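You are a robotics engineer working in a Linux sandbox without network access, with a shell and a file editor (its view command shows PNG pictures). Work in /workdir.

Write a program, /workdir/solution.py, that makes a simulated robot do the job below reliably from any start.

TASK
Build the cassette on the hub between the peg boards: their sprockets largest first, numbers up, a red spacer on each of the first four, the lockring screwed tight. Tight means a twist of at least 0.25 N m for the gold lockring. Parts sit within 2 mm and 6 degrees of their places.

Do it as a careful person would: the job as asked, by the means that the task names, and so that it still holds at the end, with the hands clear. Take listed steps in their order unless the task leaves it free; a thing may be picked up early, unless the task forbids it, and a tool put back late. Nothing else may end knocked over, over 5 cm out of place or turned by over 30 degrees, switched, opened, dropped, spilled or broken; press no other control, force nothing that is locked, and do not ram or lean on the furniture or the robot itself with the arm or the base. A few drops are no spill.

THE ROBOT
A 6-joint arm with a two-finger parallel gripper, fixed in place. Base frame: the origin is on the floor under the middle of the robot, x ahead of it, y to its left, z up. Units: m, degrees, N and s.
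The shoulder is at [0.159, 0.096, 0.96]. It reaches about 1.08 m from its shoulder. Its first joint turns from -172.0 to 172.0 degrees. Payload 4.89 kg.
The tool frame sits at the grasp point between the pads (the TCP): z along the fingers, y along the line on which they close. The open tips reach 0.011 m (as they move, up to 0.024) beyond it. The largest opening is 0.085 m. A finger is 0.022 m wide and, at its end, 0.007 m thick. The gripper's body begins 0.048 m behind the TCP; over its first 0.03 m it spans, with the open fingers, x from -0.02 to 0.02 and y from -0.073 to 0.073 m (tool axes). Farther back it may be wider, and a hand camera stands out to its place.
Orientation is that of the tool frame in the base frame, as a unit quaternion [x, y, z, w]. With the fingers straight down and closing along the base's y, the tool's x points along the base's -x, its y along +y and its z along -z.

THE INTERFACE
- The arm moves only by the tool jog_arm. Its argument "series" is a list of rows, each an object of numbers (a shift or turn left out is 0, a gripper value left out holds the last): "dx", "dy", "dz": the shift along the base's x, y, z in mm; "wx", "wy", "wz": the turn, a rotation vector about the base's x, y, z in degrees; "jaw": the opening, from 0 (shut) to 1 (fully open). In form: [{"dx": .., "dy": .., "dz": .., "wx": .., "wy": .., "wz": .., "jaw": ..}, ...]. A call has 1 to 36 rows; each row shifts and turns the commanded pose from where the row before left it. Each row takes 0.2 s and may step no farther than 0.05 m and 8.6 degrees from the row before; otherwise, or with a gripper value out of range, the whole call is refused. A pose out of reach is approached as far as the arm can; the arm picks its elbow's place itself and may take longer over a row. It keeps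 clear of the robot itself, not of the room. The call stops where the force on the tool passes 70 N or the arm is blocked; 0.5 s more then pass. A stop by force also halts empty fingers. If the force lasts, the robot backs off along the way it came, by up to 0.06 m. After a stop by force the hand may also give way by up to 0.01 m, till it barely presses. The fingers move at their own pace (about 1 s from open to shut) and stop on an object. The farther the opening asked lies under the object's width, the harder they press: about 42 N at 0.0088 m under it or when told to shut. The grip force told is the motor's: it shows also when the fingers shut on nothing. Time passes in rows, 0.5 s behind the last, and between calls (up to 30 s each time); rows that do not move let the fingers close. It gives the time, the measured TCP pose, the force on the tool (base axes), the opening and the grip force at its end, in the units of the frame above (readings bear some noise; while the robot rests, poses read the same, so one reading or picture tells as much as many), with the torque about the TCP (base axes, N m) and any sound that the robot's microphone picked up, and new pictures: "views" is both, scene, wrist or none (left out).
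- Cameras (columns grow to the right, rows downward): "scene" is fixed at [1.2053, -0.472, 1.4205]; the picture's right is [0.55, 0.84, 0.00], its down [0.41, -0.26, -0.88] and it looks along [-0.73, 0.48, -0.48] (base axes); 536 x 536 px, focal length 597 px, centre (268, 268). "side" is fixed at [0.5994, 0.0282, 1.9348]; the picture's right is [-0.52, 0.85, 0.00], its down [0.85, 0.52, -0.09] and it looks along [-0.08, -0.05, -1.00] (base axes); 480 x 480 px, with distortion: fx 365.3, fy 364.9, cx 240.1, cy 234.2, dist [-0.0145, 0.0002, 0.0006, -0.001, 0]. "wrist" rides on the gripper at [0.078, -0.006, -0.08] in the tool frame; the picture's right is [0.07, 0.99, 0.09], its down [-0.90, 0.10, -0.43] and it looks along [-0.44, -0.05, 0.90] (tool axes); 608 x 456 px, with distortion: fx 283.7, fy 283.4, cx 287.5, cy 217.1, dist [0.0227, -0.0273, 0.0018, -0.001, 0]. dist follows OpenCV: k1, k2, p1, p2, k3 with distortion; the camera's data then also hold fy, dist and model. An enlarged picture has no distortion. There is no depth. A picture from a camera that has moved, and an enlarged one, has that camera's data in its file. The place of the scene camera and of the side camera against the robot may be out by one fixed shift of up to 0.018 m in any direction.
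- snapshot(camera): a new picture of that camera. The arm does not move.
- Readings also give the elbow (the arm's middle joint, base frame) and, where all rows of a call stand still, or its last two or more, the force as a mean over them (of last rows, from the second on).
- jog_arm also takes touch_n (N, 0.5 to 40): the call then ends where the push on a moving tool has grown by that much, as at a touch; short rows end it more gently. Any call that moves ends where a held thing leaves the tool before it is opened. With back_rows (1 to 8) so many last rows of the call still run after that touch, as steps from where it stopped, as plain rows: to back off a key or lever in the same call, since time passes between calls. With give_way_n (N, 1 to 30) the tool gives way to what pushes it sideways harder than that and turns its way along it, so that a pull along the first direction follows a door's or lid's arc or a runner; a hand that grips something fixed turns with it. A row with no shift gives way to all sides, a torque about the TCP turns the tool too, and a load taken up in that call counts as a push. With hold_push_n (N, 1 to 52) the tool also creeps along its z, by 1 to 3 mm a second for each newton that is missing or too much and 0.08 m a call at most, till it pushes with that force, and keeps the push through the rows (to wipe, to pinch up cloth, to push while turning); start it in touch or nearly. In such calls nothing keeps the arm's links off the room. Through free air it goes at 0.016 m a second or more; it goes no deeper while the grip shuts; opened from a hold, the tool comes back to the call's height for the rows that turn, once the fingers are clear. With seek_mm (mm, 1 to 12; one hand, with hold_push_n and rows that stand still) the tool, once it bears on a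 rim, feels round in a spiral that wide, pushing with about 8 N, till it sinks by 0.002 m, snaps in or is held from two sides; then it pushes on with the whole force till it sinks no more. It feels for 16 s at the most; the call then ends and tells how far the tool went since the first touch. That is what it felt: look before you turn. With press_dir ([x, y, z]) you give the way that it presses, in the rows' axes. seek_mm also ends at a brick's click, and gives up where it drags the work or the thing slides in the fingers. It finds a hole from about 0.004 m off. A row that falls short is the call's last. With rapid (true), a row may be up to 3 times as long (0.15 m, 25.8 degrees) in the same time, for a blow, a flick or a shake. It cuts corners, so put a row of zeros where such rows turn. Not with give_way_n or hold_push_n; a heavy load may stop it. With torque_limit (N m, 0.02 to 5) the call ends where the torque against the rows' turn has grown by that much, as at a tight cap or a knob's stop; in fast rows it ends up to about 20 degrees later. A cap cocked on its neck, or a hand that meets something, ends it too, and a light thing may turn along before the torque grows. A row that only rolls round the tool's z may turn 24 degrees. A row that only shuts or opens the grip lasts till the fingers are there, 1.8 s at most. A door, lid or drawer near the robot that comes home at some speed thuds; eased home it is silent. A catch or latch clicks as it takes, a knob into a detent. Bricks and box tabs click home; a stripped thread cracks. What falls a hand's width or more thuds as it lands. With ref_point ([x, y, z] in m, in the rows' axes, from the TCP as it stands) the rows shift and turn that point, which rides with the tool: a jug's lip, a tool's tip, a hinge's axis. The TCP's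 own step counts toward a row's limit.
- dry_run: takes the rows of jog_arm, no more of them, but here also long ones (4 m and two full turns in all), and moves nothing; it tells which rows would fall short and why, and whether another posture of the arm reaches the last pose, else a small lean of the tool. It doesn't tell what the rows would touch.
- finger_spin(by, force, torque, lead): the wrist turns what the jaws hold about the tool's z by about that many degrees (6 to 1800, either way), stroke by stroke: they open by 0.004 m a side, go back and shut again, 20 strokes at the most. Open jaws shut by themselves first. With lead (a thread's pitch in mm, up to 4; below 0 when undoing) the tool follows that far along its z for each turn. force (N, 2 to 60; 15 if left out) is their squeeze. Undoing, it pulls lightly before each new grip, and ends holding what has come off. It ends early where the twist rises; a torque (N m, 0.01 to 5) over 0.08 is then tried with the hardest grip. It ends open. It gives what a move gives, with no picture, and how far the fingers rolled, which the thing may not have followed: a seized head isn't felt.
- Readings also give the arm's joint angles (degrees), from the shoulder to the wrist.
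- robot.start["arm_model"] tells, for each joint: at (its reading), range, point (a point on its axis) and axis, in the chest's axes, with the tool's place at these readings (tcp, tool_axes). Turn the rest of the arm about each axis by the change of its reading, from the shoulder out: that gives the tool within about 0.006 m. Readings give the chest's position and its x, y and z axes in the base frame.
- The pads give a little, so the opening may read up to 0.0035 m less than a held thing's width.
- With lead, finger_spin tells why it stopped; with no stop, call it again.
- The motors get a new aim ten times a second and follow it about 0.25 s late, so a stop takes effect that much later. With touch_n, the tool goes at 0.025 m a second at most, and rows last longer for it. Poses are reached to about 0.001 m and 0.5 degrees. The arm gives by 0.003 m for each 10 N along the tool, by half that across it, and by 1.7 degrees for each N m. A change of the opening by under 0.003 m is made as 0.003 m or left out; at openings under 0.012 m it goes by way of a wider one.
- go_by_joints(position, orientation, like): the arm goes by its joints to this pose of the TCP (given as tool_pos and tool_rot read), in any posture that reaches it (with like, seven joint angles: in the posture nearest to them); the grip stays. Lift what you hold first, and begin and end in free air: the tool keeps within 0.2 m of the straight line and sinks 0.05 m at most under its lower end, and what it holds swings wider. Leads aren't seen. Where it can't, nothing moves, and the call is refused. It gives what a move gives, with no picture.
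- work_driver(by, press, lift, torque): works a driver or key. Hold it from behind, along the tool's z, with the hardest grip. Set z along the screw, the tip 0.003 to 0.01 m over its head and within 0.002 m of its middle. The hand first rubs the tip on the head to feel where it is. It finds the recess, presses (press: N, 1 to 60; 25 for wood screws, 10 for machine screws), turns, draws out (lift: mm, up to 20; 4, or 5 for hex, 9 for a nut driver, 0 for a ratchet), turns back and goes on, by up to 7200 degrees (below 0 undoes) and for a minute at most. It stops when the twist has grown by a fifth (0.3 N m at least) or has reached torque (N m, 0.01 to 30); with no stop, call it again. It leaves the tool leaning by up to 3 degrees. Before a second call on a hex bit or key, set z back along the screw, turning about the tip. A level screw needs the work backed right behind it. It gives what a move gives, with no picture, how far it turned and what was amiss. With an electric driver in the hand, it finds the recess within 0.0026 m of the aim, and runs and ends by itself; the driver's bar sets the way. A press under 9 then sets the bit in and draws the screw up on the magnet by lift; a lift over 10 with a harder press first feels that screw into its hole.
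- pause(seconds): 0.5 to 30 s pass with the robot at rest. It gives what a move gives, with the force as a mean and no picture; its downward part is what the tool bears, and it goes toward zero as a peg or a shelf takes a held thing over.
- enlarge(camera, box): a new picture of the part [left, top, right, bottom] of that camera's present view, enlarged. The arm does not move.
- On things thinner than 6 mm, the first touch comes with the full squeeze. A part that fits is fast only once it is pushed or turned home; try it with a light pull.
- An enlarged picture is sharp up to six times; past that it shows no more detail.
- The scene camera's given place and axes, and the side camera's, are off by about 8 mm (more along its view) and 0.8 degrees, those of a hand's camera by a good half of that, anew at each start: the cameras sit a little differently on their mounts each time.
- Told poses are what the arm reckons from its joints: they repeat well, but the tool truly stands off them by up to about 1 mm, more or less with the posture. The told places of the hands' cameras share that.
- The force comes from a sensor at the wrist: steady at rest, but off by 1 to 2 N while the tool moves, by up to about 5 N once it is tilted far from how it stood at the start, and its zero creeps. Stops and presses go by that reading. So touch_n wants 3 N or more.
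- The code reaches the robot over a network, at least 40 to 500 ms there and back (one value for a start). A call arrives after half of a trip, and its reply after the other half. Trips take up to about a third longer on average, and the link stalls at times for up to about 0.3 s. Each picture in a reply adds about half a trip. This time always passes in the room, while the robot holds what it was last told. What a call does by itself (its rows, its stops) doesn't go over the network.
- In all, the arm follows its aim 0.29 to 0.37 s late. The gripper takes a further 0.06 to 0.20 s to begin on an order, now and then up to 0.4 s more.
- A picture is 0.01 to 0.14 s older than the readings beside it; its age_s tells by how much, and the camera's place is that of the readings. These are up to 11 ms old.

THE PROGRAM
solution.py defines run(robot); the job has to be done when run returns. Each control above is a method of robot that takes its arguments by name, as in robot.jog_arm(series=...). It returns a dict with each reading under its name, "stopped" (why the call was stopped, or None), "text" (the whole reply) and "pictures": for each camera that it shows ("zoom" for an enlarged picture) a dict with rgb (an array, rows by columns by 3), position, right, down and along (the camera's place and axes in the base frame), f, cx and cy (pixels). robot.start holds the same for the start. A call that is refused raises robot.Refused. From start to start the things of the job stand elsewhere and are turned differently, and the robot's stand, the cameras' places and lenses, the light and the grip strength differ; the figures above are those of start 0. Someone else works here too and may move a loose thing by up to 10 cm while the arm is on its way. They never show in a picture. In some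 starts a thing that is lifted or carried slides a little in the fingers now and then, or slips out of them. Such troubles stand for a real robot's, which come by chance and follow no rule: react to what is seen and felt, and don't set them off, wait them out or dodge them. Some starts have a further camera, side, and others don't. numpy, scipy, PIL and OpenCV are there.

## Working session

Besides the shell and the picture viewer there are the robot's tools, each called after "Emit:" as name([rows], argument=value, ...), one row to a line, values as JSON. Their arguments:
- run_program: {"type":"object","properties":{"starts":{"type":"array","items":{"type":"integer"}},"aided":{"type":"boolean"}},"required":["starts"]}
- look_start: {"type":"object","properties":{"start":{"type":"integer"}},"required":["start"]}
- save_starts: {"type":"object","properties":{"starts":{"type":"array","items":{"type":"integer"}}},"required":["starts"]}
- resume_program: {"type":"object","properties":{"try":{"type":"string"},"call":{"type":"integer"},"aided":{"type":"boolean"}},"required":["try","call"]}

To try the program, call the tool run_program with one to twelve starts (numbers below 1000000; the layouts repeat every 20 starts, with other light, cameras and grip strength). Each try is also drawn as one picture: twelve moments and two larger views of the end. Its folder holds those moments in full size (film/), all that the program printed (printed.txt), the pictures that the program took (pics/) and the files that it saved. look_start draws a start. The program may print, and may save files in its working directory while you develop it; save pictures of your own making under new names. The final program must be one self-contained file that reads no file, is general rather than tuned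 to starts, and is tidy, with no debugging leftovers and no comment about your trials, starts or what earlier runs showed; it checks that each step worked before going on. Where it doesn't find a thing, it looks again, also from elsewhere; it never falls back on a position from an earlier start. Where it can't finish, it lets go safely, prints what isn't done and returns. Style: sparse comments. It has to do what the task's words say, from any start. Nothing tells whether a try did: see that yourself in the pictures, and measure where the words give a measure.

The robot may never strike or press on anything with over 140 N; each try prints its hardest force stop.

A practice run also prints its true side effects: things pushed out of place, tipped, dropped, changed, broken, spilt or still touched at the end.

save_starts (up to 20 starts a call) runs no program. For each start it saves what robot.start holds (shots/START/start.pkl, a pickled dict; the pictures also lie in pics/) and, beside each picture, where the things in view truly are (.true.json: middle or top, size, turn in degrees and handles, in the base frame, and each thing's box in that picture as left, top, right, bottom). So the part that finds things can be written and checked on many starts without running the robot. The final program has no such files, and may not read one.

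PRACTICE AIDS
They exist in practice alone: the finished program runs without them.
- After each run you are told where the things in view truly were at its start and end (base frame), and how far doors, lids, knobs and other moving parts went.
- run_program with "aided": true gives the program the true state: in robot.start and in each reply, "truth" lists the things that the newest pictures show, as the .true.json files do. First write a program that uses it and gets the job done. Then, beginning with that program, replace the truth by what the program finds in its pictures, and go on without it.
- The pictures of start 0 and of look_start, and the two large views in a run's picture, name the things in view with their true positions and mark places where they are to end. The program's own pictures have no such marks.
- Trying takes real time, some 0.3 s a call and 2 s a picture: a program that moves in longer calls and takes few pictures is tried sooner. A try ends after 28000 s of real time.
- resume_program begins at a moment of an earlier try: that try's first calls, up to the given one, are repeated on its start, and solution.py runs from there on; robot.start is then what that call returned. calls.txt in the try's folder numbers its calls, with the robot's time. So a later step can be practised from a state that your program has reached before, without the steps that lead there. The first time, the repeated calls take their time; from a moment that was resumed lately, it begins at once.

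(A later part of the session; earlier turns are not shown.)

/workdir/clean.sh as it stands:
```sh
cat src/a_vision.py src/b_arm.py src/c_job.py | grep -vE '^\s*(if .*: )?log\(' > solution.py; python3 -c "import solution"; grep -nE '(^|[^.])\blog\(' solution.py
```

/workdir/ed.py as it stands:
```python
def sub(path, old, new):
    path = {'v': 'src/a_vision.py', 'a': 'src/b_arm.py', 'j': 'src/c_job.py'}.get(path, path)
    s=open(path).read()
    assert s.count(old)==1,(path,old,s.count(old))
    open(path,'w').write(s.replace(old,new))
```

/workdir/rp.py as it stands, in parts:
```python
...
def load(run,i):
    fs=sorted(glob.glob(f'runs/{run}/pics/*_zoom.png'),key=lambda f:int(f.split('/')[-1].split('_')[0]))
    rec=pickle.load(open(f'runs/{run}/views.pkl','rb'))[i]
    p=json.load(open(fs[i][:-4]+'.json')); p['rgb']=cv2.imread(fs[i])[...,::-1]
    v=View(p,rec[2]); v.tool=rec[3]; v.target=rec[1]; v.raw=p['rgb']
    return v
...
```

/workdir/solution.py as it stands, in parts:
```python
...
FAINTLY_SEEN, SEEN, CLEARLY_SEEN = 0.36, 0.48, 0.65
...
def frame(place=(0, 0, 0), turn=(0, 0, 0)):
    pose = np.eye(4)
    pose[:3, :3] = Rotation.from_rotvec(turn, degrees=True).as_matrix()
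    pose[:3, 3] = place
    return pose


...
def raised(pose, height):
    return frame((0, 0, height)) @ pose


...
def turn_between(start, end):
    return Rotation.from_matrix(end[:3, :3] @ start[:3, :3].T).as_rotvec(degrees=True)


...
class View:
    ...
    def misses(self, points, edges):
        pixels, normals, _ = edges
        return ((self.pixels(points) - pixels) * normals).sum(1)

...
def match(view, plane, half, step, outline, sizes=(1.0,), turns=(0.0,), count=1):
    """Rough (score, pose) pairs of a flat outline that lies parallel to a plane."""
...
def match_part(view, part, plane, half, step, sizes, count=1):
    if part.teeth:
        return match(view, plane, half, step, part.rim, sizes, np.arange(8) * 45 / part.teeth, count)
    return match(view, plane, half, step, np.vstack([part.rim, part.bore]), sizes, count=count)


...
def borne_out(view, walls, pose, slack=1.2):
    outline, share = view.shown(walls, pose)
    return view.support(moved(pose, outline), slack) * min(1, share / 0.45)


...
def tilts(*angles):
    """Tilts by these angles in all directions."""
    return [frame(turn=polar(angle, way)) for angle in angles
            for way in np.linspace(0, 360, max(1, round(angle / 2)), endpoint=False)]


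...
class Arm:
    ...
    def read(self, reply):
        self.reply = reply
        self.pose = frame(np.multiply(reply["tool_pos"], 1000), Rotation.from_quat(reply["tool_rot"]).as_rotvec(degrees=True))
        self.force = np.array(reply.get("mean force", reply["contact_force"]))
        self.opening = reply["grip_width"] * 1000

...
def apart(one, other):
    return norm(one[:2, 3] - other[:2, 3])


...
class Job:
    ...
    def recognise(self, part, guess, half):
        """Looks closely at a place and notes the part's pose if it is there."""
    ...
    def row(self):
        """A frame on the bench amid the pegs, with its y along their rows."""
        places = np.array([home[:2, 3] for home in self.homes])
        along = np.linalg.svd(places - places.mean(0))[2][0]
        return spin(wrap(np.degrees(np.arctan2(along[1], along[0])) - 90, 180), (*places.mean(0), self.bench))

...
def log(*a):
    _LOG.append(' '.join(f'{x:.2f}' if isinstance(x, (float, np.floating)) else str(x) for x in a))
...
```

```bash
cd /workdir && cp -r src src_v3 && cat > /tmp/e.py <<'EOF'
from ed import sub
sub('v', '''        return red > 0.35
''', '''        return red - min(yellow, 0) / 2 > 0.38
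''')
sub('v', 'return red < 0.35 and yellow > 0.15', 'return red < 0.55 and yellow > 0.15')
sub('j', '''        if astray:
            self.misses.append(tool)''', '''        if astray or part.kind == "lockring":
            self.misses.append(tool)''')
EOF
PYTHONPATH=. python3 /tmp/e.py; sh clean.sh; awk 'length>120{print FILENAME":"FNR": "$0}' solution.py; python3 - <<'EOF'
import ast,collections
src=open('/workdir/solution.py').read(); t=ast.parse(src)
loads=collections.Counter(n.id for n in ast.walk(t) if isinstance(n,ast.Name) and isinstance(n.ctx,ast.Load))
attrs=collections.Counter(n.attr for n in ast.walk(t) if isinstance(n,ast.Attribute) and isinstance(n.ctx,ast.Load))
for n in ast.walk(t):
    if isinstance(n,(ast.FunctionDef,ast.ClassDef)) and not loads[n.name] and not attrs[n.name]: print('unused def',n.name)
    if isinstance(n,ast.Attribute) and isinstance(n.ctx,ast.Store) and not attrs[n.attr]: print('unused attr',n.attr)
    if isinstance(n,ast.FunctionDef):
        st={m.id for m in ast.walk(n) if isinstance(m,ast.Name) and isinstance(m.ctx,ast.Store)}|{a.arg for a in n.args.args}
        ld={m.id for m in ast.walk(n) if isinstance(m,ast.Name) and isinstance(m.ctx,ast.Load)}
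        if st-ld-{'_'}: print(n.name,st-ld-{'_'})
for n in t.body:
    if isinstance(n,ast.Assign):
        for m in ast.walk(n):
            if isinstance(m,ast.Name) and isinstance(m.ctx,ast.Store) and not loads[m.id]: print('unused const',m.id)
EOF
```

```text
solution.py:334:         rough = [match_part(view, part, guess @ lean, half, 0.8 if any(angles) else 0.6, sizes)[0] for lean in tilts(*angles)]
solution.py:361:     return np.mean([borne_out(view, [(outline, 0, -1)], pose) for outline in (part.bore, part.bore[radial])]) > FAINTLY_SEEN
solution.py:549:         steps += [frame(place + shift * k / count, turn * k / count) @ frame(-place) @ start for k in range(1, count + 1)]
solution.py:565:         self.pose = frame(np.multiply(reply["tool_pos"], 1000), Rotation.from_quat(reply["tool_rot"]).as_rotvec(degrees=True))
solution.py:572:         rows = [dict(zip(("dx", "dy", "dz", "wx", "wy", "wz"), np.r_[(end - start)[:3, 3], turn_between(start, end)].tolist()))
solution.py:780:                      for score, pose in match_part(view, part, middle @ lean, 1.25 * half, 0.9, np.arange(0.93, 1.13, 0.027), 5)
solution.py:786:             ruled_out = [other.pose for other in self.waiting if other.pose is not None and (other in parts or other.name == name)]
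solution.py:853:         loose = [(raised(home, 2), 19, 60) for home in self.homes if apart(home, pose) > 8 and home[2, 3] > self.bench + 20]
solution.py:879:             steps = [(1.6, -clearance, 6), (1.6, first, 6), (-0.8, first, 6), (-2, first, 2), (room / 2 - 2, first, 0), (room / 2 - 2, depth, 0)]
solution.py:897:         if not self.recognise(part, before, 5) or norm(part.pose - before) > 4 or norm(turn_between(before, part.pose)) > 6:
solution.py:974:         for end in sorted((self.row() @ frame((0, side, 0)) for side in (-450, 450)), key=lambda end: abs(norm(end[:2, 3]) - 740)):
hub_pixel {'score'}
unused def run
unused def __init__
unused def __init__
unused def __init__
unused def __init__
```

```bash
cd /workdir && cat > /tmp/e.py <<'EOF'
from ed import sub
sub('v', '''        sizes = np.arange(0.91, 1.2, 0.03 if any(angles) else 0.015)
        rough = [match_part(view, part, guess @ lean, half, 0.8 if any(angles) else 0.6, sizes)[0] for lean in tilts(*angles)]
''', '''        step, size_step = (0.8, 0.03) if any(angles) else (0.6, 0.015)
        sizes = np.arange(0.91, 1.2, size_step)
        rough = [match_part(view, part, guess @ lean, half, step, sizes)[0] for lean in tilts(*angles)]
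''')
sub('v', '''    log('  lugs', np.mean([borne_out(view, [(outline, 0, -1)], pose) for outline in (part.bore, part.bore[radial])]))
    return np.mean([borne_out(view, [(outline, 0, -1)], pose) for outline in (part.bore, part.bore[radial])]) > FAINTLY_SEEN
''', '''    supports = [borne_out(view, [(outline, 0, -1)], pose) for outline in (part.bore, part.bore[radial])]
    log('  lugs', np.mean(supports))
    return np.mean(supports) > FAINTLY_SEEN
''')
sub('v', '    score, pose = match(view, frame(guess), 25,', '    _, pose = match(view, frame(guess), 25,')
sub('a', '''        steps += [frame(place + shift * k / count, turn * k / count) @ frame(-place) @ start for k in range(1, count + 1)]
''', '''        steps += [frame(place + shift * share, turn * share) @ frame(-place) @ start
                  for share in np.arange(1, count + 1) / count]
''')
sub('a', '''        self.pose = frame(np.multiply(reply["tool_pos"], 1000), Rotation.from_quat(reply["tool_rot"]).as_rotvec(degrees=True))
''', '''        turn = Rotation.from_quat(reply["tool_rot"]).as_rotvec(degrees=True)
        self.pose = frame(np.multiply(reply["tool_pos"], 1000), turn)
''')
sub('a', '''        rows = [dict(zip(("dx", "dy", "dz", "wx", "wy", "wz"), np.r_[(end - start)[:3, 3], turn_between(start, end)].tolist()))
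''', '''        rows = [dict(zip(ROW_KEYS, np.r_[(end - start)[:3, 3], turn_between(start, end)].tolist()))
''')
sub('a', '''DOWN = frame(turn=(0, 180, 0))
''', '''DOWN = frame(turn=(0, 180, 0))
ROW_KEYS = ("dx", "dy", "dz", "wx", "wy", "wz")
''')
sub('j', '''        sightings = [(score, pose, part.name) for part in wanted for lean in tilts(*angles)
                     for score, pose in match_part(view, part, middle @ lean, 1.25 * half, 0.9, np.arange(0.93, 1.13, 0.027), 5)
''', '''        sizes = np.arange(0.93, 1.13, 0.027)
        sightings = [(score, pose, part.name) for part in wanted for lean in tilts(*angles)
                     for score, pose in match_part(view, part, middle @ lean, 1.25 * half, 0.9, sizes, 5)
''')
sub('j', '''            ruled_out = [other.pose for other in self.waiting if other.pose is not None and (other in parts or other.name == name)]
''', '''            ruled_out = [other.pose for other in self.waiting
                         if other.pose is not None and (other in parts or other.name == name)]
''')
sub('j', '''        loose = [(raised(home, 2), 19, 60) for home in self.homes if apart(home, pose) > 8 and home[2, 3] > self.bench + 20]
''', '''        loose = [(raised(home, 2), 19, 60) for home in self.homes
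                 if apart(home, pose) > 8 and home[2, 3] > self.bench + 20]
''')
sub('j', '''            steps = [(1.6, -clearance, 6), (1.6, first, 6), (-0.8, first, 6), (-2, first, 2), (room / 2 - 2, first, 0), (room / 2 - 2, depth, 0)]
''', '''            steps = [(1.6, -clearance, 6), (1.6, first, 6), (-0.8, first, 6), (-2, first, 2),
                     (room / 2 - 2, first, 0), (room / 2 - 2, depth, 0)]
''')
sub('j', '''        if not self.recognise(part, before, 5) or norm(part.pose - before) > 4 or norm(turn_between(before, part.pose)) > 6:
''', '''        seen = self.recognise(part, before, 5)
        if not seen or norm(part.pose - before) > 4 or norm(turn_between(before, part.pose)) > 6:
''')
sub('j', '''        for end in sorted((self.row() @ frame((0, side, 0)) for side in (-450, 450)), key=lambda end: abs(norm(end[:2, 3]) - 740)):
''', '''        ends = [self.row() @ frame((0, side, 0)) for side in (-450, 450)]
        for end in sorted(ends, key=lambda end: abs(norm(end[:2, 3]) - 740)):
''')
EOF
PYTHONPATH=. python3 /tmp/e.py; sh clean.sh; awk 'length>120' solution.py; grep -n '#' solution.py; grep -nE "open\(|pickle|print\(|truth" solution.py; tail -30 solution.py; md5sum solution.py
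```

```text
16:# Nominal sizes; their common scale is measured on the hub.
22:# Shares of a part's outline that have to lie on edges in a picture.
26:# ---------------------------------------------------------------- geometry
127:# ------------------------------------------------------------------ vision
303:    # The upper edge of a wall is easily taken for its lower one.
484:# --------------------------------------------------------------------- arm
636:# --------------------------------------------------------------------- job
666:    # ---- the hub
724:    # ---- finding parts
829:    # ---- picking
835:            # The toothed rim bears on the pads like a twelve-sided ring.
841:        # A thin part that lies flat can only be pinched by the corners of leaning pads.
928:            # A small circle frees the bore from the peg, or it could drag the loose board along.
968:    # ---- turning over
1015:    # ---- placing
1130:        print("The cassette is built and its lockring is tight.")
1132:        print(f"Not done: {trouble}. Still to fit:", ", ".join(part.name for part in job.waiting) or "everything")
1136:        print(f"The hand could not be withdrawn: {trouble}.")
        self.waiting.append(Part("lockring", self.scale))
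        for spot in BOARD_SPOTS:
            self.scan(self.waiting, self.hub[:2, 3] + spot, 185)
        self.homes = [part.pose for part in self.waiting if part.pose is not None]
        while self.waiting:
            part = self.waiting[0]
            self.install(part)
            self.stack.append(self.waiting.pop(0))
            self.level += part.height
            if part.teeth:
                self.floor = self.level

    def withdraw(self):
        if self.waiting:
            self.free_hand(self.waiting[0])
        if self.hub is not None:
            self.travel(upright(self.hub[:3, 3] + [-60, 0, 170], 0))


def run(robot):
    job = Job(robot)
    try:
        job.build()
        print("The cassette is built and its lockring is tight.")
    except (Trouble, robot.Refused) as trouble:
        print(f"Not done: {trouble}. Still to fit:", ", ".join(part.name for part in job.waiting) or "everything")
    try:
        job.withdraw()
    except (Trouble, robot.Refused) as trouble:
        print(f"The hand could not be withdrawn: {trouble}.")
da06020b0ccbc0354b3c314475e167db  solution.py
```

Emit:
run_program(starts=[64,65,66,67,68,69,70,71,72,73,74,75])

```text
start 64: the program ran to its end; ended at 783 s after 283 calls; force stops 0; side effects: none; picture: runs/026_start64/film.png
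truly, at the start (base frame, m): twenty-one tooth sprocket middle [0.552, -0.542, 0.936], turned 96.0 degrees; red cassette spacer middle [0.517, 0.039, 0.909], turned -100.0 degrees; nineteen tooth sprocket middle [0.619, 0.124, 0.936], turned 69.0 degrees; red cassette spacer middle [0.519, -0.041, 0.909], turned -93.0 degrees; seventeen tooth sprocket middle [0.584, -0.419, 0.909], turned 100.0 degrees; red cassette spacer middle [0.494, -0.366, 0.909], turned 72.0 degrees; fifteen tooth sprocket middle [0.628, -0.004, 0.909], turned -108.0 degrees; red cassette spacer middle [0.446, -0.517, 0.909], turned -105.0 degrees; thirteen tooth sprocket middle [0.518, 0.125, 0.909], turned -80.0 degrees; eleven tooth sprocket middle [0.472, -0.436, 0.91], turned 72.0 degrees; gold lockring middle [0.498, -0.257, 0.895], turned 177.0 degrees; rim gauge arm middle [0.818, 0.071, 1.025], turned to 60.0 degrees (shut 0.0, open 60.0); peg board middle [0.57, 0.047, 0.913], turned -89.0 degrees; bare wheel middle [0.957, 0.152, 1.226], turned to -0.0 degrees (shut 0.0, open 360.0); greasy cog middle [0.759, -0.073, 0.892], turned -4.0 degrees
truly, at the end (base frame, m): twenty-one tooth sprocket middle [0.577, -0.219, 0.965], turned 105.0 degrees; red cassette spacer middle [0.577, -0.219, 0.978], turned -103.0 degrees; nineteen tooth sprocket middle [0.577, -0.219, 0.97], turned 66.0 degrees; red cassette spacer middle [0.577, -0.219, 0.983], turned -96.0 degrees; seventeen tooth sprocket middle [0.577, -0.22, 0.975], turned 105.0 degrees; red cassette spacer middle [0.577, -0.219, 0.967], turned 76.0 degrees; fifteen tooth sprocket middle [0.577, -0.219, 0.98], turned -93.0 degrees; red cassette spacer middle [0.577, -0.219, 0.972], turned -105.0 degrees; thirteen tooth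 sprocket middle [0.577, -0.22, 0.986], turned -95.0 degrees; eleven tooth sprocket middle [0.577, -0.219, 0.989], turned 66.0 degrees; gold lockring middle [0.577, -0.219, 0.994], turned 139.0 degrees; greasy cog middle [0.751, -0.173, 0.892], turned -164.0 degrees; peg board middle [0.52, -0.455, 0.913], turned -106.0 degrees; peg board middle [0.572, 0.044, 0.913], turned -89.0 degrees; greasy chain middle [0.765, -0.348, 0.894], turned 168.0 degrees; greasy cog middle [0.759, -0.073, 0.892], turned -4.0 degrees
truly, parts that move: rim gauge arm turns from 0 (shut) to 60 (open) degrees: 60 at the start, 60 to 60 on the way, 60 at the end; bare wheel turns from 0 (shut) to 360 (open) degrees: -0 at the start, -0 to -0 on the way, -0 at the end; ultrasonic bath start key slides from 0 (shut) to 3 (open) mm: -0 at the start, -0 to -0 on the way, -0 at the end; hub bearing slides from 0 (shut) to 7 (open) mm: 0 at the start, 0 to 0 on the way, 0 at the end; spares top drawer slides from 0 (shut) to 420 (open) mm: 0 at the start, 0 to 0 on the way, 0 at the end
The cassette is built and its lockring is tight.

start 65: the program ran to its end; ended at 736 s after 272 calls; force stops 0; side effects: none; picture: runs/026_start65/film.png
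truly, at the start (base frame, m): twenty-one tooth sprocket middle [0.797, -0.444, 0.937], turned -89.0 degrees; red cassette spacer middle [0.627, 0.004, 0.912], turned 90.0 degrees; nineteen tooth sprocket middle [0.718, 0.161, 0.937], turned -112.0 degrees; red cassette spacer middle [0.694, -0.424, 0.912], turned -81.0 degrees; seventeen tooth sprocket middle [0.73, 0.037, 0.911], turned -98.0 degrees; red cassette spacer middle [0.714, -0.269, 0.912], turned -113.0 degrees; fifteen tooth sprocket middle [0.818, -0.314, 0.911], turned 108.0 degrees; red cassette spacer middle [0.708, -0.344, 0.912], turned -87.0 degrees; thirteen tooth sprocket middle [0.618, 0.154, 0.911], turned -89.0 degrees; eleven tooth sprocket middle [0.625, 0.079, 0.913], turned -93.0 degrees; gold lockring middle [0.659, -0.111, 0.898], turned 110.0 degrees; peg board middle [0.674, 0.086, 0.915], turned -85.0 degrees
truly, at the end (base frame, m): twenty-one tooth sprocket middle [0.735, -0.118, 0.966], turned -81.0 degrees; red cassette spacer middle [0.735, -0.118, 0.984], turned 90.0 degrees; nineteen tooth sprocket middle [0.735, -0.118, 0.971], turned -121.0 degrees; red cassette spacer middle [0.735, -0.118, 0.973], turned -79.0 degrees; seventeen tooth sprocket middle [0.735, -0.118, 0.976], turned -120.0 degrees; red cassette spacer middle [0.735, -0.118, 0.968], turned -111.0 degrees; fifteen tooth sprocket middle [0.735, -0.118, 0.981], turned 119.0 degrees; red cassette spacer middle [0.735, -0.118, 0.978], turned -87.0 degrees; thirteen tooth sprocket middle [0.735, -0.118, 0.986], turned -81.0 degrees; eleven tooth sprocket middle [0.735, -0.118, 0.99], turned -121.0 degrees; gold lockring middle [0.735, -0.118, 0.994], turned 69.0 degrees; peg board middle [0.675, 0.085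, 0.915], turned -86.0 degrees; greasy cog middle [0.893, -0.031, 0.895], turned -151.0 degrees; greasy chain middle [0.914, -0.16, 0.897], turned -171.0 degrees; peg board middle [0.758, -0.359, 0.915], turned -100.0 degrees; greasy cog middle [0.877, 0.067, 0.895], turned -171.0 degrees
truly, parts that move: rim gauge arm turns from 0 (shut) to 60 (open) degrees: 60 at the start, 60 to 60 on the way, 60 at the end; hub bearing slides from 0 (shut) to 8 (open) mm: 0 at the start, 0 to 0 on the way, 0 at the end; spares top drawer slides from 0 (shut) to 420 (open) mm: 0 at the start, 0 to 0 on the way, 0 at the end
The cassette is built and its lockring is tight.

start 66: the program ran to its end; ended at 800 s after 305 calls; force stops 0; side effects: none; picture: runs/026_start66/film.png
truly, at the start (base frame, m): twenty-one tooth sprocket middle [0.71, 0.15, 0.936], turned -90.0 degrees; red cassette spacer middle [0.594, 0.082, 0.91], turned 114.0 degrees; nineteen tooth sprocket middle [0.74, -0.375, 0.936], turned 58.0 degrees; red cassette spacer middle [0.58, 0.001, 0.91], turned 81.0 degrees; seventeen tooth sprocket middle [0.696, 0.019, 0.909], turned 100.0 degrees; red cassette spacer middle [0.633, -0.217, 0.91], turned 66.0 degrees; fifteen tooth sprocket middle [0.735, -0.247, 0.909], turned -70.0 degrees; red cassette spacer middle [0.628, -0.297, 0.91], turned -53.0 degrees; thirteen tooth sprocket middle [0.6, 0.16, 0.909], turned 79.0 degrees; eleven tooth sprocket middle [0.632, -0.382, 0.911], turned -104.0 degrees; gold lockring middle [0.589, -0.128, 0.895], turned -142.0 degrees; peg board middle [0.647, 0.076, 0.914], turned -96.0 degrees
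truly, at the end (base frame, m): twenty-one tooth sprocket middle [0.689, -0.11, 0.966], turned -89.0 degrees; red cassette spacer middle [0.689, -0.11, 0.979], turned 113.0 degrees; nineteen tooth sprocket middle [0.689, -0.11, 0.971], turned 31.0 degrees; red cassette spacer middle [0.689, -0.11, 0.984], turned 79.0 degrees; seventeen tooth sprocket middle [0.689, -0.11, 0.976], turned 111.0 degrees; red cassette spacer middle [0.689, -0.11, 0.968], turned 69.0 degrees; fifteen tooth sprocket middle [0.689, -0.11, 0.982], turned -90.0 degrees; red cassette spacer middle [0.689, -0.11, 0.974], turned -50.0 degrees; thirteen tooth sprocket middle [0.689, -0.11, 0.987], turned 71.0 degrees; eleven tooth sprocket middle [0.689, -0.11, 0.99], turned -88.0 degrees; gold lockring middle [0.689, -0.11, 0.995], turned -109.0 degrees; peg board middle [0.647, 0.079, 0.914], turned -97.0 degrees; peg board middle [0.682, -0.301, 0.914], turned -89.0 degrees; greasy chain middle [0.861, -0.176, 0.894], turned -179.0 degrees; greasy cog middle [0.858, -0.046, 0.892], turned -159.0 degrees; greasy cog middle [0.855, 0.054, 0.893], turned -179.0 degrees
truly, parts that move: rim gauge arm turns from 0 (shut) to 60 (open) degrees: 60 at the start, 60 to 60 on the way, 60 at the end; rim gauge feeler slides from 0 (shut) to 6 (open) mm: -0 at the start, -0 to -0 on the way, -0 at the end; spares top drawer slides from 0 (shut) to 420 (open) mm: 0 at the start, 0 to 0 on the way, 0 at the end; spares fourth drawer slides from 0 (shut) to 420 (open) mm: 50.6 at the start, 50.6 to 50.6 on the way, 50.6 at the end
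The cassette is built and its lockring is tight.

start 67: the program ran to its end; ended at 686 s after 280 calls; force stops 0; side effects: none; picture: runs/026_start67/film.png
truly, at the start (base frame, m): twenty-one tooth sprocket middle [0.667, -0.322, 0.92], turned 118.0 degrees; red cassette spacer middle [0.453, 0.127, 0.893], turned -87.0 degrees; nineteen tooth sprocket middle [0.52, 0.253, 0.92], turned 93.0 degrees; red cassette spacer middle [0.49, 0.053, 0.893], turned -65.0 degrees; seventeen tooth sprocket middle [0.625, -0.2, 0.893], turned -49.0 degrees; red cassette spacer middle [0.515, -0.203, 0.893], turned 96.0 degrees; fifteen tooth sprocket middle [0.571, 0.13, 0.893], turned -59.0 degrees; red cassette spacer middle [0.536, -0.278, 0.893], turned 101.0 degrees; thirteen tooth sprocket middle [0.42, 0.207, 0.893], turned 128.0 degrees; eleven tooth sprocket middle [0.562, -0.356, 0.894], turned -68.0 degrees; gold lockring middle [0.46, -0.075, 0.879], turned 119.0 degrees; peg board middle [0.504, 0.156, 0.897], turned -64.0 degrees; rim gauge arm middle [0.694, 0.305, 1.009], turned to 60.0 degrees (shut 0.0, open 60.0); greasy cog middle [0.682, 0.149, 0.876], turned -166.0 degrees; greasy cog middle [0.706, 0.052, 0.876], turned -146.0 degrees
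truly, at the end (base frame, m): twenty-one tooth sprocket middle [0.555, -0.046, 0.949], turned 124.0 degrees; red cassette spacer middle [0.554, -0.046, 0.963], turned -82.0 degrees; nineteen tooth sprocket middle [0.554, -0.046, 0.955], turned 123.0 degrees; red cassette spacer middle [0.554, -0.046, 0.968], turned -67.0 degrees; seventeen tooth sprocket middle [0.554, -0.046, 0.96], turned -37.0 degrees; red cassette spacer middle [0.555, -0.046, 0.952], turned 97.0 degrees; fifteen tooth sprocket middle [0.554, -0.046, 0.965], turned -37.0 degrees; red cassette spacer middle [0.555, -0.046, 0.957], turned 105.0 degrees; thirteen tooth sprocket middle [0.554, -0.047, 0.971], turned 123.0 degrees; eleven tooth sprocket middle [0.554, -0.046, 0.974], turned -76.0 degrees; gold lockring middle [0.555, -0.046, 0.979], turned -112.0 degrees; peg board middle [0.499, 0.156, 0.897], turned -66.0 degrees; greasy cog middle [0.706, 0.052, 0.876], turned -146.0 degrees; greasy chain middle [0.736, -0.075, 0.878], turned -166.0 degrees; peg board middle [0.589, -0.267, 0.897], turned -73.0 degrees; greasy cog middle [0.682, 0.149, 0.876], turned -166.0 degrees
truly, parts that move: rim gauge arm turns from 0 (shut) to 60 (open) degrees: 60 at the start, 60 to 60 on the way, 60 at the end; bare wheel turns from 0 (shut) to 360 (open) degrees: -0 at the start, -0 to -0 on the way, -0 at the end; hub bearing slides from 0 (shut) to 7 (open) mm: 0 at the start, 0 to 0 on the way, 0 at the end
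The cassette is built and its lockring is tight.

start 68: the program ran to its end; ended at 806 s after 295 calls; force stops 0; side effects: none; picture: runs/026_start68/film.png
truly, at the start (base frame, m): 
truly, at the end (base frame, m): twenty-one tooth sprocket middle [0.613, -0.067, 0.966], turned -122.0 degrees; red cassette spacer middle [0.613, -0.067, 0.979], turned -96.0 degrees; nineteen tooth sprocket middle [0.613, -0.067, 0.971], turned -122.0 degrees; red cassette spacer middle [0.613, -0.067, 0.984], turned 113.0 degrees; seventeen tooth sprocket middle [0.613, -0.067, 0.976], turned -83.0 degrees; red cassette spacer middle [0.613, -0.067, 0.968], turned -75.0 degrees; fifteen tooth sprocket middle [0.613, -0.067, 0.981], turned 118.0 degrees; red cassette spacer middle [0.613, -0.067, 0.974], turned 75.0 degrees; thirteen tooth sprocket middle [0.613, -0.067, 0.987], turned 38.0 degrees; eleven tooth sprocket middle [0.613, -0.067, 0.99], turned 118.0 degrees; gold lockring middle [0.613, -0.067, 0.995], turned -96.0 degrees; peg board middle [0.601, -0.253, 0.914], turned -78.0 degrees; peg board middle [0.538, 0.144, 0.914], turned -90.0 degrees; greasy cog middle [0.772, 0.018, 0.893], turned -151.0 degrees; greasy chain middle [0.792, -0.11, 0.895], turned -171.0 degrees; greasy cog middle [0.757, 0.117, 0.894], turned -171.0 degrees
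truly, parts that move: rim gauge arm turns from 0 (shut) to 60 (open) degrees: 60 at the start, 60 to 60 on the way, 60 at the end; rim gauge feeler slides from 0 (shut) to 6 (open) mm: -0 at the start, -0 to -0 on the way, -0 at the end
The cassette is built and its lockring is tight.

start 69: the program ran to its end; ended at 747 s after 269 calls; force stops 0; side effects: none; picture: runs/026_start69/film.png
truly, at the start (base frame, m): twenty-one tooth sprocket middle [0.658, -0.13, 0.939], turned -102.0 degrees; red cassette spacer middle [0.534, -0.19, 0.912], turned -102.0 degrees; nineteen tooth sprocket middle [0.552, -0.676, 0.939], turned -110.0 degrees; red cassette spacer middle [0.517, -0.268, 0.912], turned -102.0 degrees; seventeen tooth sprocket middle [0.63, -0.261, 0.912], turned -102.0 degrees; red cassette spacer middle [0.505, -0.486, 0.912], turned -110.0 degrees; fifteen tooth sprocket middle [0.597, -0.55, 0.912], turned -110.0 degrees; red cassette spacer middle [0.478, -0.56, 0.912], turned -110.0 degrees; thirteen tooth sprocket middle [0.551, -0.108, 0.912], turned -102.0 degrees; eleven tooth sprocket middle [0.45, -0.64, 0.913], turned -110.0 degrees; gold lockring middle [0.503, -0.369, 0.898], turned -76.0 degrees
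truly, at the end (base frame, m): twenty-one tooth sprocket middle [0.593, -0.391, 0.969], turned -98.0 degrees; red cassette spacer middle [0.593, -0.39, 0.983], turned -108.0 degrees; nineteen tooth sprocket middle [0.593, -0.39, 0.974], turned -98.0 degrees; red cassette spacer middle [0.593, -0.391, 0.988], turned -104.0 degrees; seventeen tooth sprocket middle [0.593, -0.39, 0.98], turned -98.0 degrees; red cassette spacer middle [0.593, -0.391, 0.972], turned -102.0 degrees; fifteen tooth sprocket middle [0.593, -0.39, 0.985], turned -98.0 degrees; red cassette spacer middle [0.593, -0.391, 0.977], turned -103.0 degrees; thirteen tooth sprocket middle [0.593, -0.39, 0.991], turned -98.0 degrees; eleven tooth sprocket middle [0.593, -0.39, 0.994], turned -98.0 degrees; gold lockring middle [0.593, -0.391, 0.999], turned 159.0 degrees; peg board middle [0.528, -0.583, 0.916], turned -110.0 degrees; peg board middle [0.589, -0.196, 0.916], turned -102.0 degrees; greasy chain middle [0.752, -0.483, 0.896], turned 172.0 degrees; greasy cog middle [0.77, -0.354, 0.895], turned 12.0 degrees; greasy cog middle [0.783, -0.255, 0.895], turned 172.0 degrees
truly, parts that move: rim gauge arm turns from 0 (shut) to 60 (open) degrees: 60 at the start, 60 to 60 on the way, 60 at the end; spares top drawer slides from 0 (shut) to 420 (open) mm: 56.7 at the start, 56.7 to 56.7 on the way, 56.7 at the end
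The cassette is built and its lockring is tight.

start 70: the program ran to its end; ended at 633 s after 267 calls; force stops 0; side effects: none; picture: runs/026_start70/film.png
truly, at the start (base frame, m): twenty-one tooth sprocket middle [0.58, 0.044, 0.927], turned 114.0 degrees; red cassette spacer middle [0.472, -0.037, 0.9], turned 104.0 degrees; nineteen tooth sprocket middle [0.585, -0.535, 0.927], turned 55.0 degrees; red cassette spacer middle [0.482, -0.521, 0.9], turned -119.0 degrees; seventeen tooth sprocket middle [0.58, -0.088, 0.9], turned 106.0 degrees; red cassette spacer middle [0.513, -0.359, 0.9], turned -90.0 degrees; fifteen tooth sprocket middle [0.607, -0.409, 0.9], turned 96.0 degrees; red cassette spacer middle [0.499, -0.435, 0.9], turned 89.0 degrees; thirteen tooth sprocket middle [0.468, 0.043, 0.9], turned -94.0 degrees; eleven tooth sprocket middle [0.47, -0.115, 0.901], turned 105.0 degrees; gold lockring middle [0.483, -0.26, 0.886], turned 174.0 degrees; peg board middle [0.524, -0.036, 0.904], turned -90.0 degrees; rim gauge arm middle [0.777, 0.074, 1.016], turned to 60.0 degrees (shut 0.0, open 60.0)
truly, at the end (base frame, m): twenty-one tooth sprocket middle [0.575, -0.245, 0.956], turned 113.0 degrees; red cassette spacer middle [0.575, -0.245, 0.975], turned 105.0 degrees; nineteen tooth sprocket middle [0.575, -0.245, 0.961], turned 32.0 degrees; red cassette spacer middle [0.575, -0.245, 0.969], turned -120.0 degrees; seventeen tooth sprocket middle [0.575, -0.245, 0.967], turned 112.0 degrees; red cassette spacer middle [0.575, -0.245, 0.959], turned -89.0 degrees; fifteen tooth sprocket middle [0.575, -0.246, 0.972], turned 113.0 degrees; red cassette spacer middle [0.575, -0.245, 0.964], turned 89.0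 degrees; thirteen tooth sprocket middle [0.575, -0.245, 0.977], turned -88.0 degrees; eleven tooth sprocket middle [0.575, -0.245, 0.981], turned 112.0 degrees; gold lockring middle [0.575, -0.245, 0.985], turned -109.0 degrees; peg board middle [0.546, -0.452, 0.904], turned -100.0 degrees; peg board middle [0.526, -0.034, 0.904], turned -90.0 degrees; greasy chain middle [0.748, -0.307, 0.885], turned -177.0 degrees; greasy cog middle [0.742, -0.177, 0.883], turned -157.0 degrees; greasy cog middle [0.737, -0.077, 0.883], turned -177.0 degrees
truly, parts that move: rim gauge arm turns from 0 (shut) to 60 (open) degrees: 60 at the start, 60 to 60 on the way, 60 at the end; rim gauge feeler slides from 0 (shut) to 6 (open) mm: -0 at the start, -0 to -0 on the way, -0 at the end; spares top drawer slides from 0 (shut) to 420 (open) mm: 0 at the start, 0 to 0 on the way, 0 at the end; spares fourth drawer slides from 0 (shut) to 420 (open) mm: 82.2 at the start, 82.2 to 82.2 on the way, 82.2 at the end
The cassette is built and its lockring is tight.

start 71: the program ran to its end; ended at 672 s after 286 calls; force stops 0; side effects: none; picture: runs/026_start71/film.png
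truly, at the start (base frame, m): twenty-one tooth sprocket middle [0.513, -0.048, 0.921], turned 97.0 degrees; red cassette spacer middle [0.413, -0.125, 0.896], turned 95.0 degrees; nineteen tooth sprocket middle [0.515, -0.173, 0.895], turned -92.0 degrees; red cassette spacer middle [0.41, -0.203, 0.896], turned 101.0 degrees; seventeen tooth sprocket middle [0.507, -0.466, 0.895], turned -85.0 degrees; red cassette spacer middle [0.428, -0.604, 0.896], turned -93.0 degrees; fifteen tooth sprocket middle [0.528, -0.583, 0.921], turned -64.0 degrees; red cassette spacer middle [0.41, -0.522, 0.896], turned 116.0 degrees; thirteen tooth sprocket middle [0.407, -0.053, 0.895], turned 98.0 degrees; eleven tooth sprocket middle [0.4, -0.451, 0.897], turned 90.0 degrees; gold lockring middle [0.399, -0.348, 0.882], turned 179.0 degrees; peg board middle [0.464, -0.521, 0.899], turned -81.0 degrees
truly, at the end (base frame, m): twenty-one tooth sprocket middle [0.493, -0.306, 0.949], turned 104.0 degrees; red cassette spacer middle [0.493, -0.306, 0.962], turned 94.0 degrees; nineteen tooth sprocket middle [0.493, -0.306, 0.954], turned -96.0 degrees; red cassette spacer middle [0.494, -0.306, 0.966], turned 102.0 degrees; seventeen tooth sprocket middle [0.494, -0.306, 0.959], turned -56.0 degrees; red cassette spacer middle [0.493, -0.306, 0.951], turned -94.0 degrees; fifteen tooth sprocket middle [0.493, -0.306, 0.964], turned -56.0 degrees; red cassette spacer middle [0.493, -0.306, 0.956], turned 114.0 degrees; thirteen tooth sprocket middle [0.493, -0.306, 0.969], turned 105.0 degrees; eleven tooth sprocket middle [0.493, -0.305, 0.972], turned 104.0 degrees; gold lockring middle [0.493, -0.306, 0.977], turned -73.0 degrees; peg board middle [0.464, -0.124, 0.899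], turned -89.0 degrees; peg board middle [0.464, -0.52, 0.899], turned -81.0 degrees; greasy chain middle [0.636, -0.427, 0.881], turned 38.0 degrees; greasy cog middle [0.668, -0.262, 0.88], turned -166.0 degrees; greasy cog middle [0.678, -0.163, 0.88], turned 174.0 degrees
truly, parts that move: rim gauge arm turns from 0 (shut) to 60 (open) degrees: 60 at the start, 60 to 60 on the way, 60 at the end; bare wheel turns from 0 (shut) to 360 (open) degrees: -0 at the start, -0 to -0 on the way, -0 at the end; spares fourth drawer slides from 0 (shut) to 420 (open) mm: 0 at the start, 0 to 0 on the way, 0 at the end; hub bearing slides from 0 (shut) to 8 (open) mm: 0 at the start, 0 to 0 on the way, 0 at the end
The cassette is built and its lockring is tight.

start 72: the program ran to its end; ended at 720 s after 276 calls; force stops 0; side effects: none; picture: runs/026_start72/film.png
truly, at the start (base frame, m): twenty-one tooth sprocket middle [0.578, 0.156, 0.925], turned 91.0 degrees; red cassette spacer middle [0.493, -0.02, 0.898], turned -86.0 degrees; nineteen tooth sprocket middle [0.599, 0.027, 0.898], turned 135.0 degrees; red cassette spacer middle [0.537, -0.483, 0.898], turned -73.0 degrees; seventeen tooth sprocket middle [0.636, -0.341, 0.898], turned 95.0 degrees; red cassette spacer middle [0.523, -0.325, 0.898], turned -79.0 degrees; fifteen tooth sprocket middle [0.641, -0.477, 0.925], turned 77.0 degrees; red cassette spacer middle [0.529, -0.403, 0.898], turned -69.0 degrees; thirteen tooth sprocket middle [0.469, 0.14, 0.898], turned -45.0 degrees; eleven tooth sprocket middle [0.486, 0.057, 0.899], turned -46.0 degrees; gold lockring middle [0.531, -0.09, 0.884], turned 158.0 degrees
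truly, at the end (base frame, m): twenty-one tooth sprocket middle [0.586, -0.177, 0.954], turned 117.0 degrees; red cassette spacer middle [0.586, -0.176, 0.972], turned -85.0 degrees; nineteen tooth sprocket middle [0.586, -0.177, 0.959], turned 117.0 degrees; red cassette spacer middle [0.586, -0.176, 0.962], turned -76.0 degrees; seventeen tooth sprocket middle [0.586, -0.176, 0.964], turned 117.0 degrees; red cassette spacer middle [0.586, -0.177, 0.956], turned -76.0 degrees; fifteen tooth sprocket middle [0.586, -0.177, 0.97], turned 76.0 degrees; red cassette spacer middle [0.586, -0.176, 0.967], turned -72.0 degrees; thirteen tooth sprocket middle [0.586, -0.177, 0.975], turned -43.0 degrees; eleven tooth sprocket middle [0.586, -0.177, 0.978], turned -43.0 degrees; gold lockring middle [0.586, -0.176, 0.983], turned -9.0 degrees; greasy cog middle [0.747, -0.096, 0.882], turned 27.0 degrees; peg board middle [0.584, -0.403, 0.902], turned -86.0 degrees; greasy chain middle [0.763, -0.225, 0.883], turned -173.0 degrees; peg board middle [0.537, 0.071, 0.902], turned -81.0 degrees; greasy cog middle [0.735, 0.003, 0.881], turned -173.0 degrees
truly, parts that move: rim gauge arm turns from 0 (shut) to 60 (open) degrees: 60 at the start, 60 to 60 on the way, 60 at the end; spares top drawer slides from 0 (shut) to 420 (open) mm: 0 at the start, 0 to 0 on the way, 0 at the end; hub bearing slides from 0 (shut) to 7 (open) mm: 0 at the start, 0 to 0 on the way, 0 at the end; spares fourth drawer slides from 0 (shut) to 420 (open) mm: 0 at the start, 0 to 0 on the way, 0 at the end
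The cassette is built and its lockring is tight.

start 73: the program ran to its end; ended at 781 s after 305 calls; force stops 0; side effects: none; picture: runs/026_start73/film.png
truly, at the start (base frame, m): twenty-one tooth sprocket middle [0.605, 0.172, 0.934], turned 117.0 degrees; red cassette spacer middle [0.508, 0.085, 0.908], turned 98.0 degrees; nineteen tooth sprocket middle [0.56, -0.425, 0.934], turned 58.0 degrees; red cassette spacer middle [0.516, 0.005, 0.908], turned 78.0 degrees; seventeen tooth sprocket middle [0.618, 0.048, 0.907], turned 76.0 degrees; red cassette spacer middle [0.461, -0.387, 0.908], turned -122.0 degrees; fifteen tooth sprocket middle [0.611, -0.307, 0.907], turned -124.0 degrees; red cassette spacer middle [0.492, -0.309, 0.908], turned -119.0 degrees; thirteen tooth sprocket middle [0.499, 0.159, 0.907], turned 74.0 degrees; eleven tooth sprocket middle [0.516, -0.245, 0.909], turned 94.0 degrees; gold lockring middle [0.481, -0.127, 0.894], turned -40.0 degrees; peg board middle [0.559, 0.091, 0.912], turned -83.0 degrees; rim gauge arm middle [0.806, 0.149, 1.024], turned to 60.0 degrees (shut 0.0, open 60.0); greasy cog middle [0.749, -0.098, 0.891], turned -162.0 degrees; greasy cog middle [0.753, 0.002, 0.891], turned 178.0 degrees; greasy chain middle [0.745, -0.228, 0.893], turned 178.0 degrees
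truly, at the end (base frame, m): twenty-one tooth sprocket middle [0.577, -0.152, 0.963], turned 108.0 degrees; red cassette spacer middle [0.577, -0.152, 0.976], turned 106.0 degrees; nineteen tooth sprocket middle [0.577, -0.152, 0.968], turned 27.0 degrees; red cassette spacer middle [0.577, -0.152, 0.981], turned 74.0 degrees; seventeen tooth sprocket middle [0.577, -0.152, 0.973], turned 67.0 degrees; red cassette spacer middle [0.577, -0.152, 0.97], turned -124.0 degrees; fifteen tooth sprocket middle [0.577, -0.152, 0.978], turned -133.0 degrees; red cassette spacer middle [0.577, -0.151, 0.965], turned -119.0 degrees; thirteen tooth sprocket middle [0.577, -0.152, 0.983], turned 68.0 degrees; eleven tooth sprocket middle [0.577, -0.152, 0.987], turned 67.0 degrees; gold lockring middle [0.577, -0.152, 0.992], turned 177.0 degrees; peg board middle [0.54, -0.337, 0.912], turned -112.0 degrees; greasy cog middle [0.749, -0.098, 0.891], turned -162.0 degrees; greasy chain middle [0.745, -0.228, 0.893], turned 178.0 degrees; peg board middle [0.56, 0.091, 0.912], turned -84.0 degrees; greasy cog middle [0.753, 0.002, 0.891], turned 178.0 degrees
truly, parts that move: rim gauge arm turns from 0 (shut) to 60 (open) degrees: 60 at the start, 60 to 60 on the way, 60 at the end; rim gauge feeler slides from 0 (shut) to 6 (open) mm: -0 at the start, -0 to -0 on the way, -0 at the end; spares top drawer slides from 0 (shut) to 420 (open) mm: 0 at the start, 0 to 0 on the way, 0 at the end
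The cassette is built and its lockring is tight.

start 74: the program ran to its end; ended at 754 s after 293 calls; force stops 0; side effects: none; picture: runs/026_start74/film.png
truly, at the start (base frame, m): twenty-one tooth sprocket middle [0.635, -0.493, 0.938], turned -91.0 degrees; red cassette spacer middle [0.478, 0.077, 0.911], turned 62.0 degrees; nineteen tooth sprocket middle [0.586, 0.154, 0.938], turned -86.0 degrees; red cassette spacer middle [0.467, 0.001, 0.911], turned 114.0 degrees; seventeen tooth sprocket middle [0.617, -0.358, 0.91], turned 93.0 degrees; red cassette spacer middle [0.503, -0.346, 0.911], turned 114.0 degrees; fifteen tooth sprocket middle [0.576, 0.021, 0.91], turned 89.0 degrees; red cassette spacer middle [0.533, -0.51, 0.911], turned 104.0 degrees; thirteen tooth sprocket middle [0.477, 0.16, 0.91], turned 102.0 degrees; eleven tooth sprocket middle [0.517, -0.422, 0.912], turned -49.0 degrees; gold lockring middle [0.539, -0.088, 0.896], turned -152.0 degrees; rim gauge arm middle [0.754, 0.148, 1.026], turned to 60.0 degrees (shut 0.0, open 60.0); peg board middle [0.528, 0.077, 0.915], turned -95.0 degrees; bare wheel middle [0.879, 0.249, 1.227], turned to -0.0 degrees (shut 0.0, open 360.0)
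truly, at the end (base frame, m): twenty-one tooth sprocket middle [0.56, -0.176, 0.968], turned -86.0 degrees; red cassette spacer middle [0.56, -0.176, 0.981], turned 64.0 degrees; nineteen tooth sprocket middle [0.56, -0.176, 0.973], turned -86.0 degrees; red cassette spacer middle [0.56, -0.176, 0.986], turned 113.0 degrees; seventeen tooth sprocket middle [0.56, -0.176, 0.978], turned 114.0 degrees; red cassette spacer middle [0.56, -0.176, 0.97], turned 112.0 degrees; fifteen tooth sprocket middle [0.56, -0.176, 0.984], turned 114.0 degrees; red cassette spacer middle [0.56, -0.176, 0.976], turned 105.0 degrees; thirteen tooth sprocket middle [0.56, -0.176, 0.989], turned 115.0 degrees; eleven tooth sprocket middle [0.56, -0.176, 0.993], turned -45.0 degrees; gold lockring middle [0.56, -0.176, 0.997], turned -116.0 degrees; greasy cog middle [0.725, -0.104, 0.893], turned -156.0 degrees; greasy chain middle [0.735, -0.233, 0.895], turned -176.0 degrees; peg board middle [0.571, -0.42, 0.915], turned -81.0 degrees; peg board middle [0.528, 0.084, 0.915], turned -93.0 degrees; greasy cog middle [0.718, -0.004, 0.893], turned -176.0 degrees
truly, parts that move: rim gauge arm turns from 0 (shut) to 60 (open) degrees: 60 at the start, 60 to 60 on the way, 60 at the end; bare wheel turns from 0 (shut) to 360 (open) degrees: -0 at the start, -0 to -0 on the way, -0 at the end; ultrasonic bath start key slides from 0 (shut) to 3 (open) mm: -0 at the start, -0 to -0 on the way, -0 at the end; spares top drawer slides from 0 (shut) to 420 (open) mm: 0 at the start, 0 to 0 on the way, 0 at the end; spares fourth drawer slides from 0 (shut) to 420 (open) mm: 0 at the start, 0 to 0 on the way, 0 at the end
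The cassette is built and its lockring is tight.

start 75: the program ran to its end; ended at 701 s after 277 calls; force stops 0; side effects: none; picture: runs/026_start75/film.png
truly, at the start (base frame, m): twenty-one tooth sprocket middle [0.66, -0.063, 0.929], turned -68.0 degrees; red cassette spacer middle [0.55, -0.15, 0.902], turned -96.0 degrees; nineteen tooth sprocket middle [0.568, -0.656, 0.929], turned -122.0 degrees; red cassette spacer middle [0.555, -0.229, 0.902], turned 99.0 degrees; seventeen tooth sprocket middle [0.623, -0.529, 0.902], turned -109.0 degrees; red cassette spacer middle [0.469, -0.614, 0.902], turned 60.0 degrees; fifteen tooth sprocket middle [0.662, -0.19, 0.902], turned 109.0 degrees; red cassette spacer middle [0.528, -0.464, 0.902], turned -134.0 degrees; thirteen tooth sprocket middle [0.552, -0.064, 0.902], turned -81.0 degrees; eleven tooth sprocket middle [0.5, -0.532, 0.903], turned -114.0 degrees; gold lockring middle [0.473, -0.379, 0.888], turned -162.0 degrees; peg board middle [0.608, -0.142, 0.906], turned -87.0 degrees
truly, at the end (base frame, m): twenty-one tooth sprocket middle [0.597, -0.327, 0.959], turned -55.0 degrees; red cassette spacer middle [0.598, -0.327, 0.972], turned -98.0 degrees; nineteen tooth sprocket middle [0.598, -0.327, 0.964], turned -136.0 degrees; red cassette spacer middle [0.597, -0.327, 0.977], turned 112.0 degrees; seventeen tooth sprocket middle [0.597, -0.327, 0.969], turned -96.0 degrees; red cassette spacer middle [0.597, -0.327, 0.967], turned 60.0 degrees; fifteen tooth sprocket middle [0.597, -0.327, 0.975], turned 104.0 degrees; red cassette spacer middle [0.597, -0.327, 0.961], turned -136.0 degrees; thirteen tooth sprocket middle [0.598, -0.327, 0.98], turned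 -56.0 degrees; eleven tooth sprocket middle [0.597, -0.327, 0.983], turned -96.0 degrees; gold lockring middle [0.597, -0.327, 0.988], turned 92.0 degrees; peg board middle [0.605, -0.143, 0.906], turned -88.0 degrees; peg board middle [0.548, -0.562, 0.906], turned -112.0 degrees; greasy cog middle [0.772, -0.284, 0.885], turned -166.0 degrees; greasy chain middle [0.803, -0.422, 0.887], turned -159.0 degrees; greasy cog middle [0.782, -0.184, 0.886], turned 174.0 degrees
truly, parts that move: rim gauge arm turns from 0 (shut) to 60 (open) degrees: 60 at the start, 60 to 60 on the way, 60 at the end; spares top drawer slides from 0 (shut) to 420 (open) mm: 0 at the start, 0 to 0 on the way, 0 at the end; hub bearing slides from 0 (shut) to 7 (open) mm: 0 at the start, 0 to 0 on the way, 0 at the end
The cassette is built and its lockring is tight.
```

```bash
cd /workdir; ls runs/026_start66; head -5 runs/026_start66/calls.txt | cut -c1-250; tail -14 runs/026_start66/calls.txt | cut -c1-300; for s in $(seq 64 75); do echo "== $s"; grep -iE "left the|stopped|thud|crack|spin" runs/026_start$s/calls.txt | cut -c1-260; done
```

```text
calls.txt
film
film.png
pics
printed.txt
solution.py
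1 0.2 s snapshot
2 3.1 s jog_arm
3 3.3 s enlarge
4 3.7 s enlarge
5 8.3 s jog_arm
292 682.8 s jog_arm
293 685.3 s jog_arm
294 685.6 s enlarge
295 687.4 s jog_arm
296 689.8 s jog_arm
297 691.3 s jog_arm
298 693.7 s jog_arm
299 695.5 s jog_arm
300 697.2 s jog_arm
301 768.5 s finger_spin
302 792.8 s finger_spin
303 795.6 s jog_arm
304 795.9 s enlarge
305 799.6 s jog_arm
== 64
279 723.7 s finger_spin
280 775.0 s finger_spin
== 65
268 702.0 s finger_spin
269 728.9 s finger_spin
== 66
301 768.5 s finger_spin
302 792.8 s finger_spin
== 67
276 642.7 s finger_spin
277 680.5 s finger_spin
== 68
291 749.1 s finger_spin
292 800.1 s finger_spin
== 69
265 706.2 s finger_spin
266 736.1 s finger_spin
== 70
264 624.8 s finger_spin
== 71
273 606.4 s finger_spin
274 637.1 s finger_spin
283 665.6 s finger_spin
== 72
272 675.7 s finger_spin
273 713.1 s finger_spin
== 73
301 743.5 s finger_spin
302 771.8 s finger_spin
== 74
289 725.0 s finger_spin
290 748.0 s finger_spin
== 75
273 666.2 s finger_spin
274 692.0 s finger_spin
```

```bash
cd /workdir && cat > seq.py <<'EOF'
import sys,glob,json,numpy as np
def views(run):
    fs=sorted(glob.glob(f'runs/{run}/pics/*_zoom.json'),key=lambda f:int(f.split('/')[-1].split('_')[0]))
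    return fs,[json.load(open(f)) for f in fs]
def code(run):
    fs,P=views(run)
    last=np.array(P[-1]['position']); out=''
    for p in P:
        d=(np.array(p['position'])-last)*1000
        out+='H' if np.linalg.norm(d)<4 else 'S' if d[2]>60 else 'h' if np.hypot(d[0]-78,d[1])<100 and d[2]>-75 else '.'
    return fs,out
if __name__=='__main__':
    for d in sorted(glob.glob(f'runs/{sys.argv[1]}*')):
        fs,o=code(d[5:]); print(d[5:],len(o),o[11:])
EOF
python3 seq.py 026
```

```text
026_start64 92 SSSSSSSSSSSSSS...hhH...hhH...hhH...hhH...hhH...hhH...hhH...hhH...hhH...hhH...hhHH
026_start65 92 SSSSSSSSSSSSSS...hhH...hhH...hhH...hhH...hhH...hhH...hhH...hhH...hhH...hhH...hhHH
026_start66 102 SSSSSSSSSSSSSS...hhH...hhH...hhH...hhH...hhH...hhH...hhH...hhH...hhH...hhhhH...HhhSS...hhHH
026_start67 95 SSSSSSSSSSSSS...hhH...hhH...hhH...hhH...hhhhH...hhH...hhH...hhH...hhH...hhhhH...hhHH
026_start68 103 hhSSSSSSSSSSSSSSS...hhH...hhH...hhH...hhH...hhhhH...hhH...hhH...hhH...hhH...hhhhhhhhH...hhHH
026_start69 92 SSSSSSSSSSSSSS...hhH...hhH...hhH...hhH...hhH...hhH...hhH...hhH...hhH...hhH...hhHH
026_start70 93 hSSSSSSSSSSSSSS...hhH...hhH...hhH...hhH...hhH...hhH...hhH...hhH...hhH...hhH...hhHH
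026_start71 94 SSSSSSSSSSSSS...hhH...hhH...hhH...hhH...hhhhH...hhH...hhH...hhH...hhH...hhH...hhHHH
026_start72 92 SSSSSSSSSSSSSS...hhH...hhH...hhH...hhH...hhH...hhH...hhH...hhH...hhH...hhH...hhHH
026_start73 106 hhSSSSSSSSSSSSSS...hhH...hhH...hhH...hhH...hhH...hhH...hhH...hhH...hhH...hhhhH.....HhhSS...hhHH
026_start74 99 SSSSSSSSSSSSSS...hhH...hhH..HhhSS...hhH...hhH...hhH...hhH...hhH...hhH...hhH...hhH...hhHH
026_start75 94 SSSSSSSSSSSSSS...hhH...hhH...hhH...hhH...hhH...hhH...hhH...hhH...hhH...hhhhH...hhHH
```

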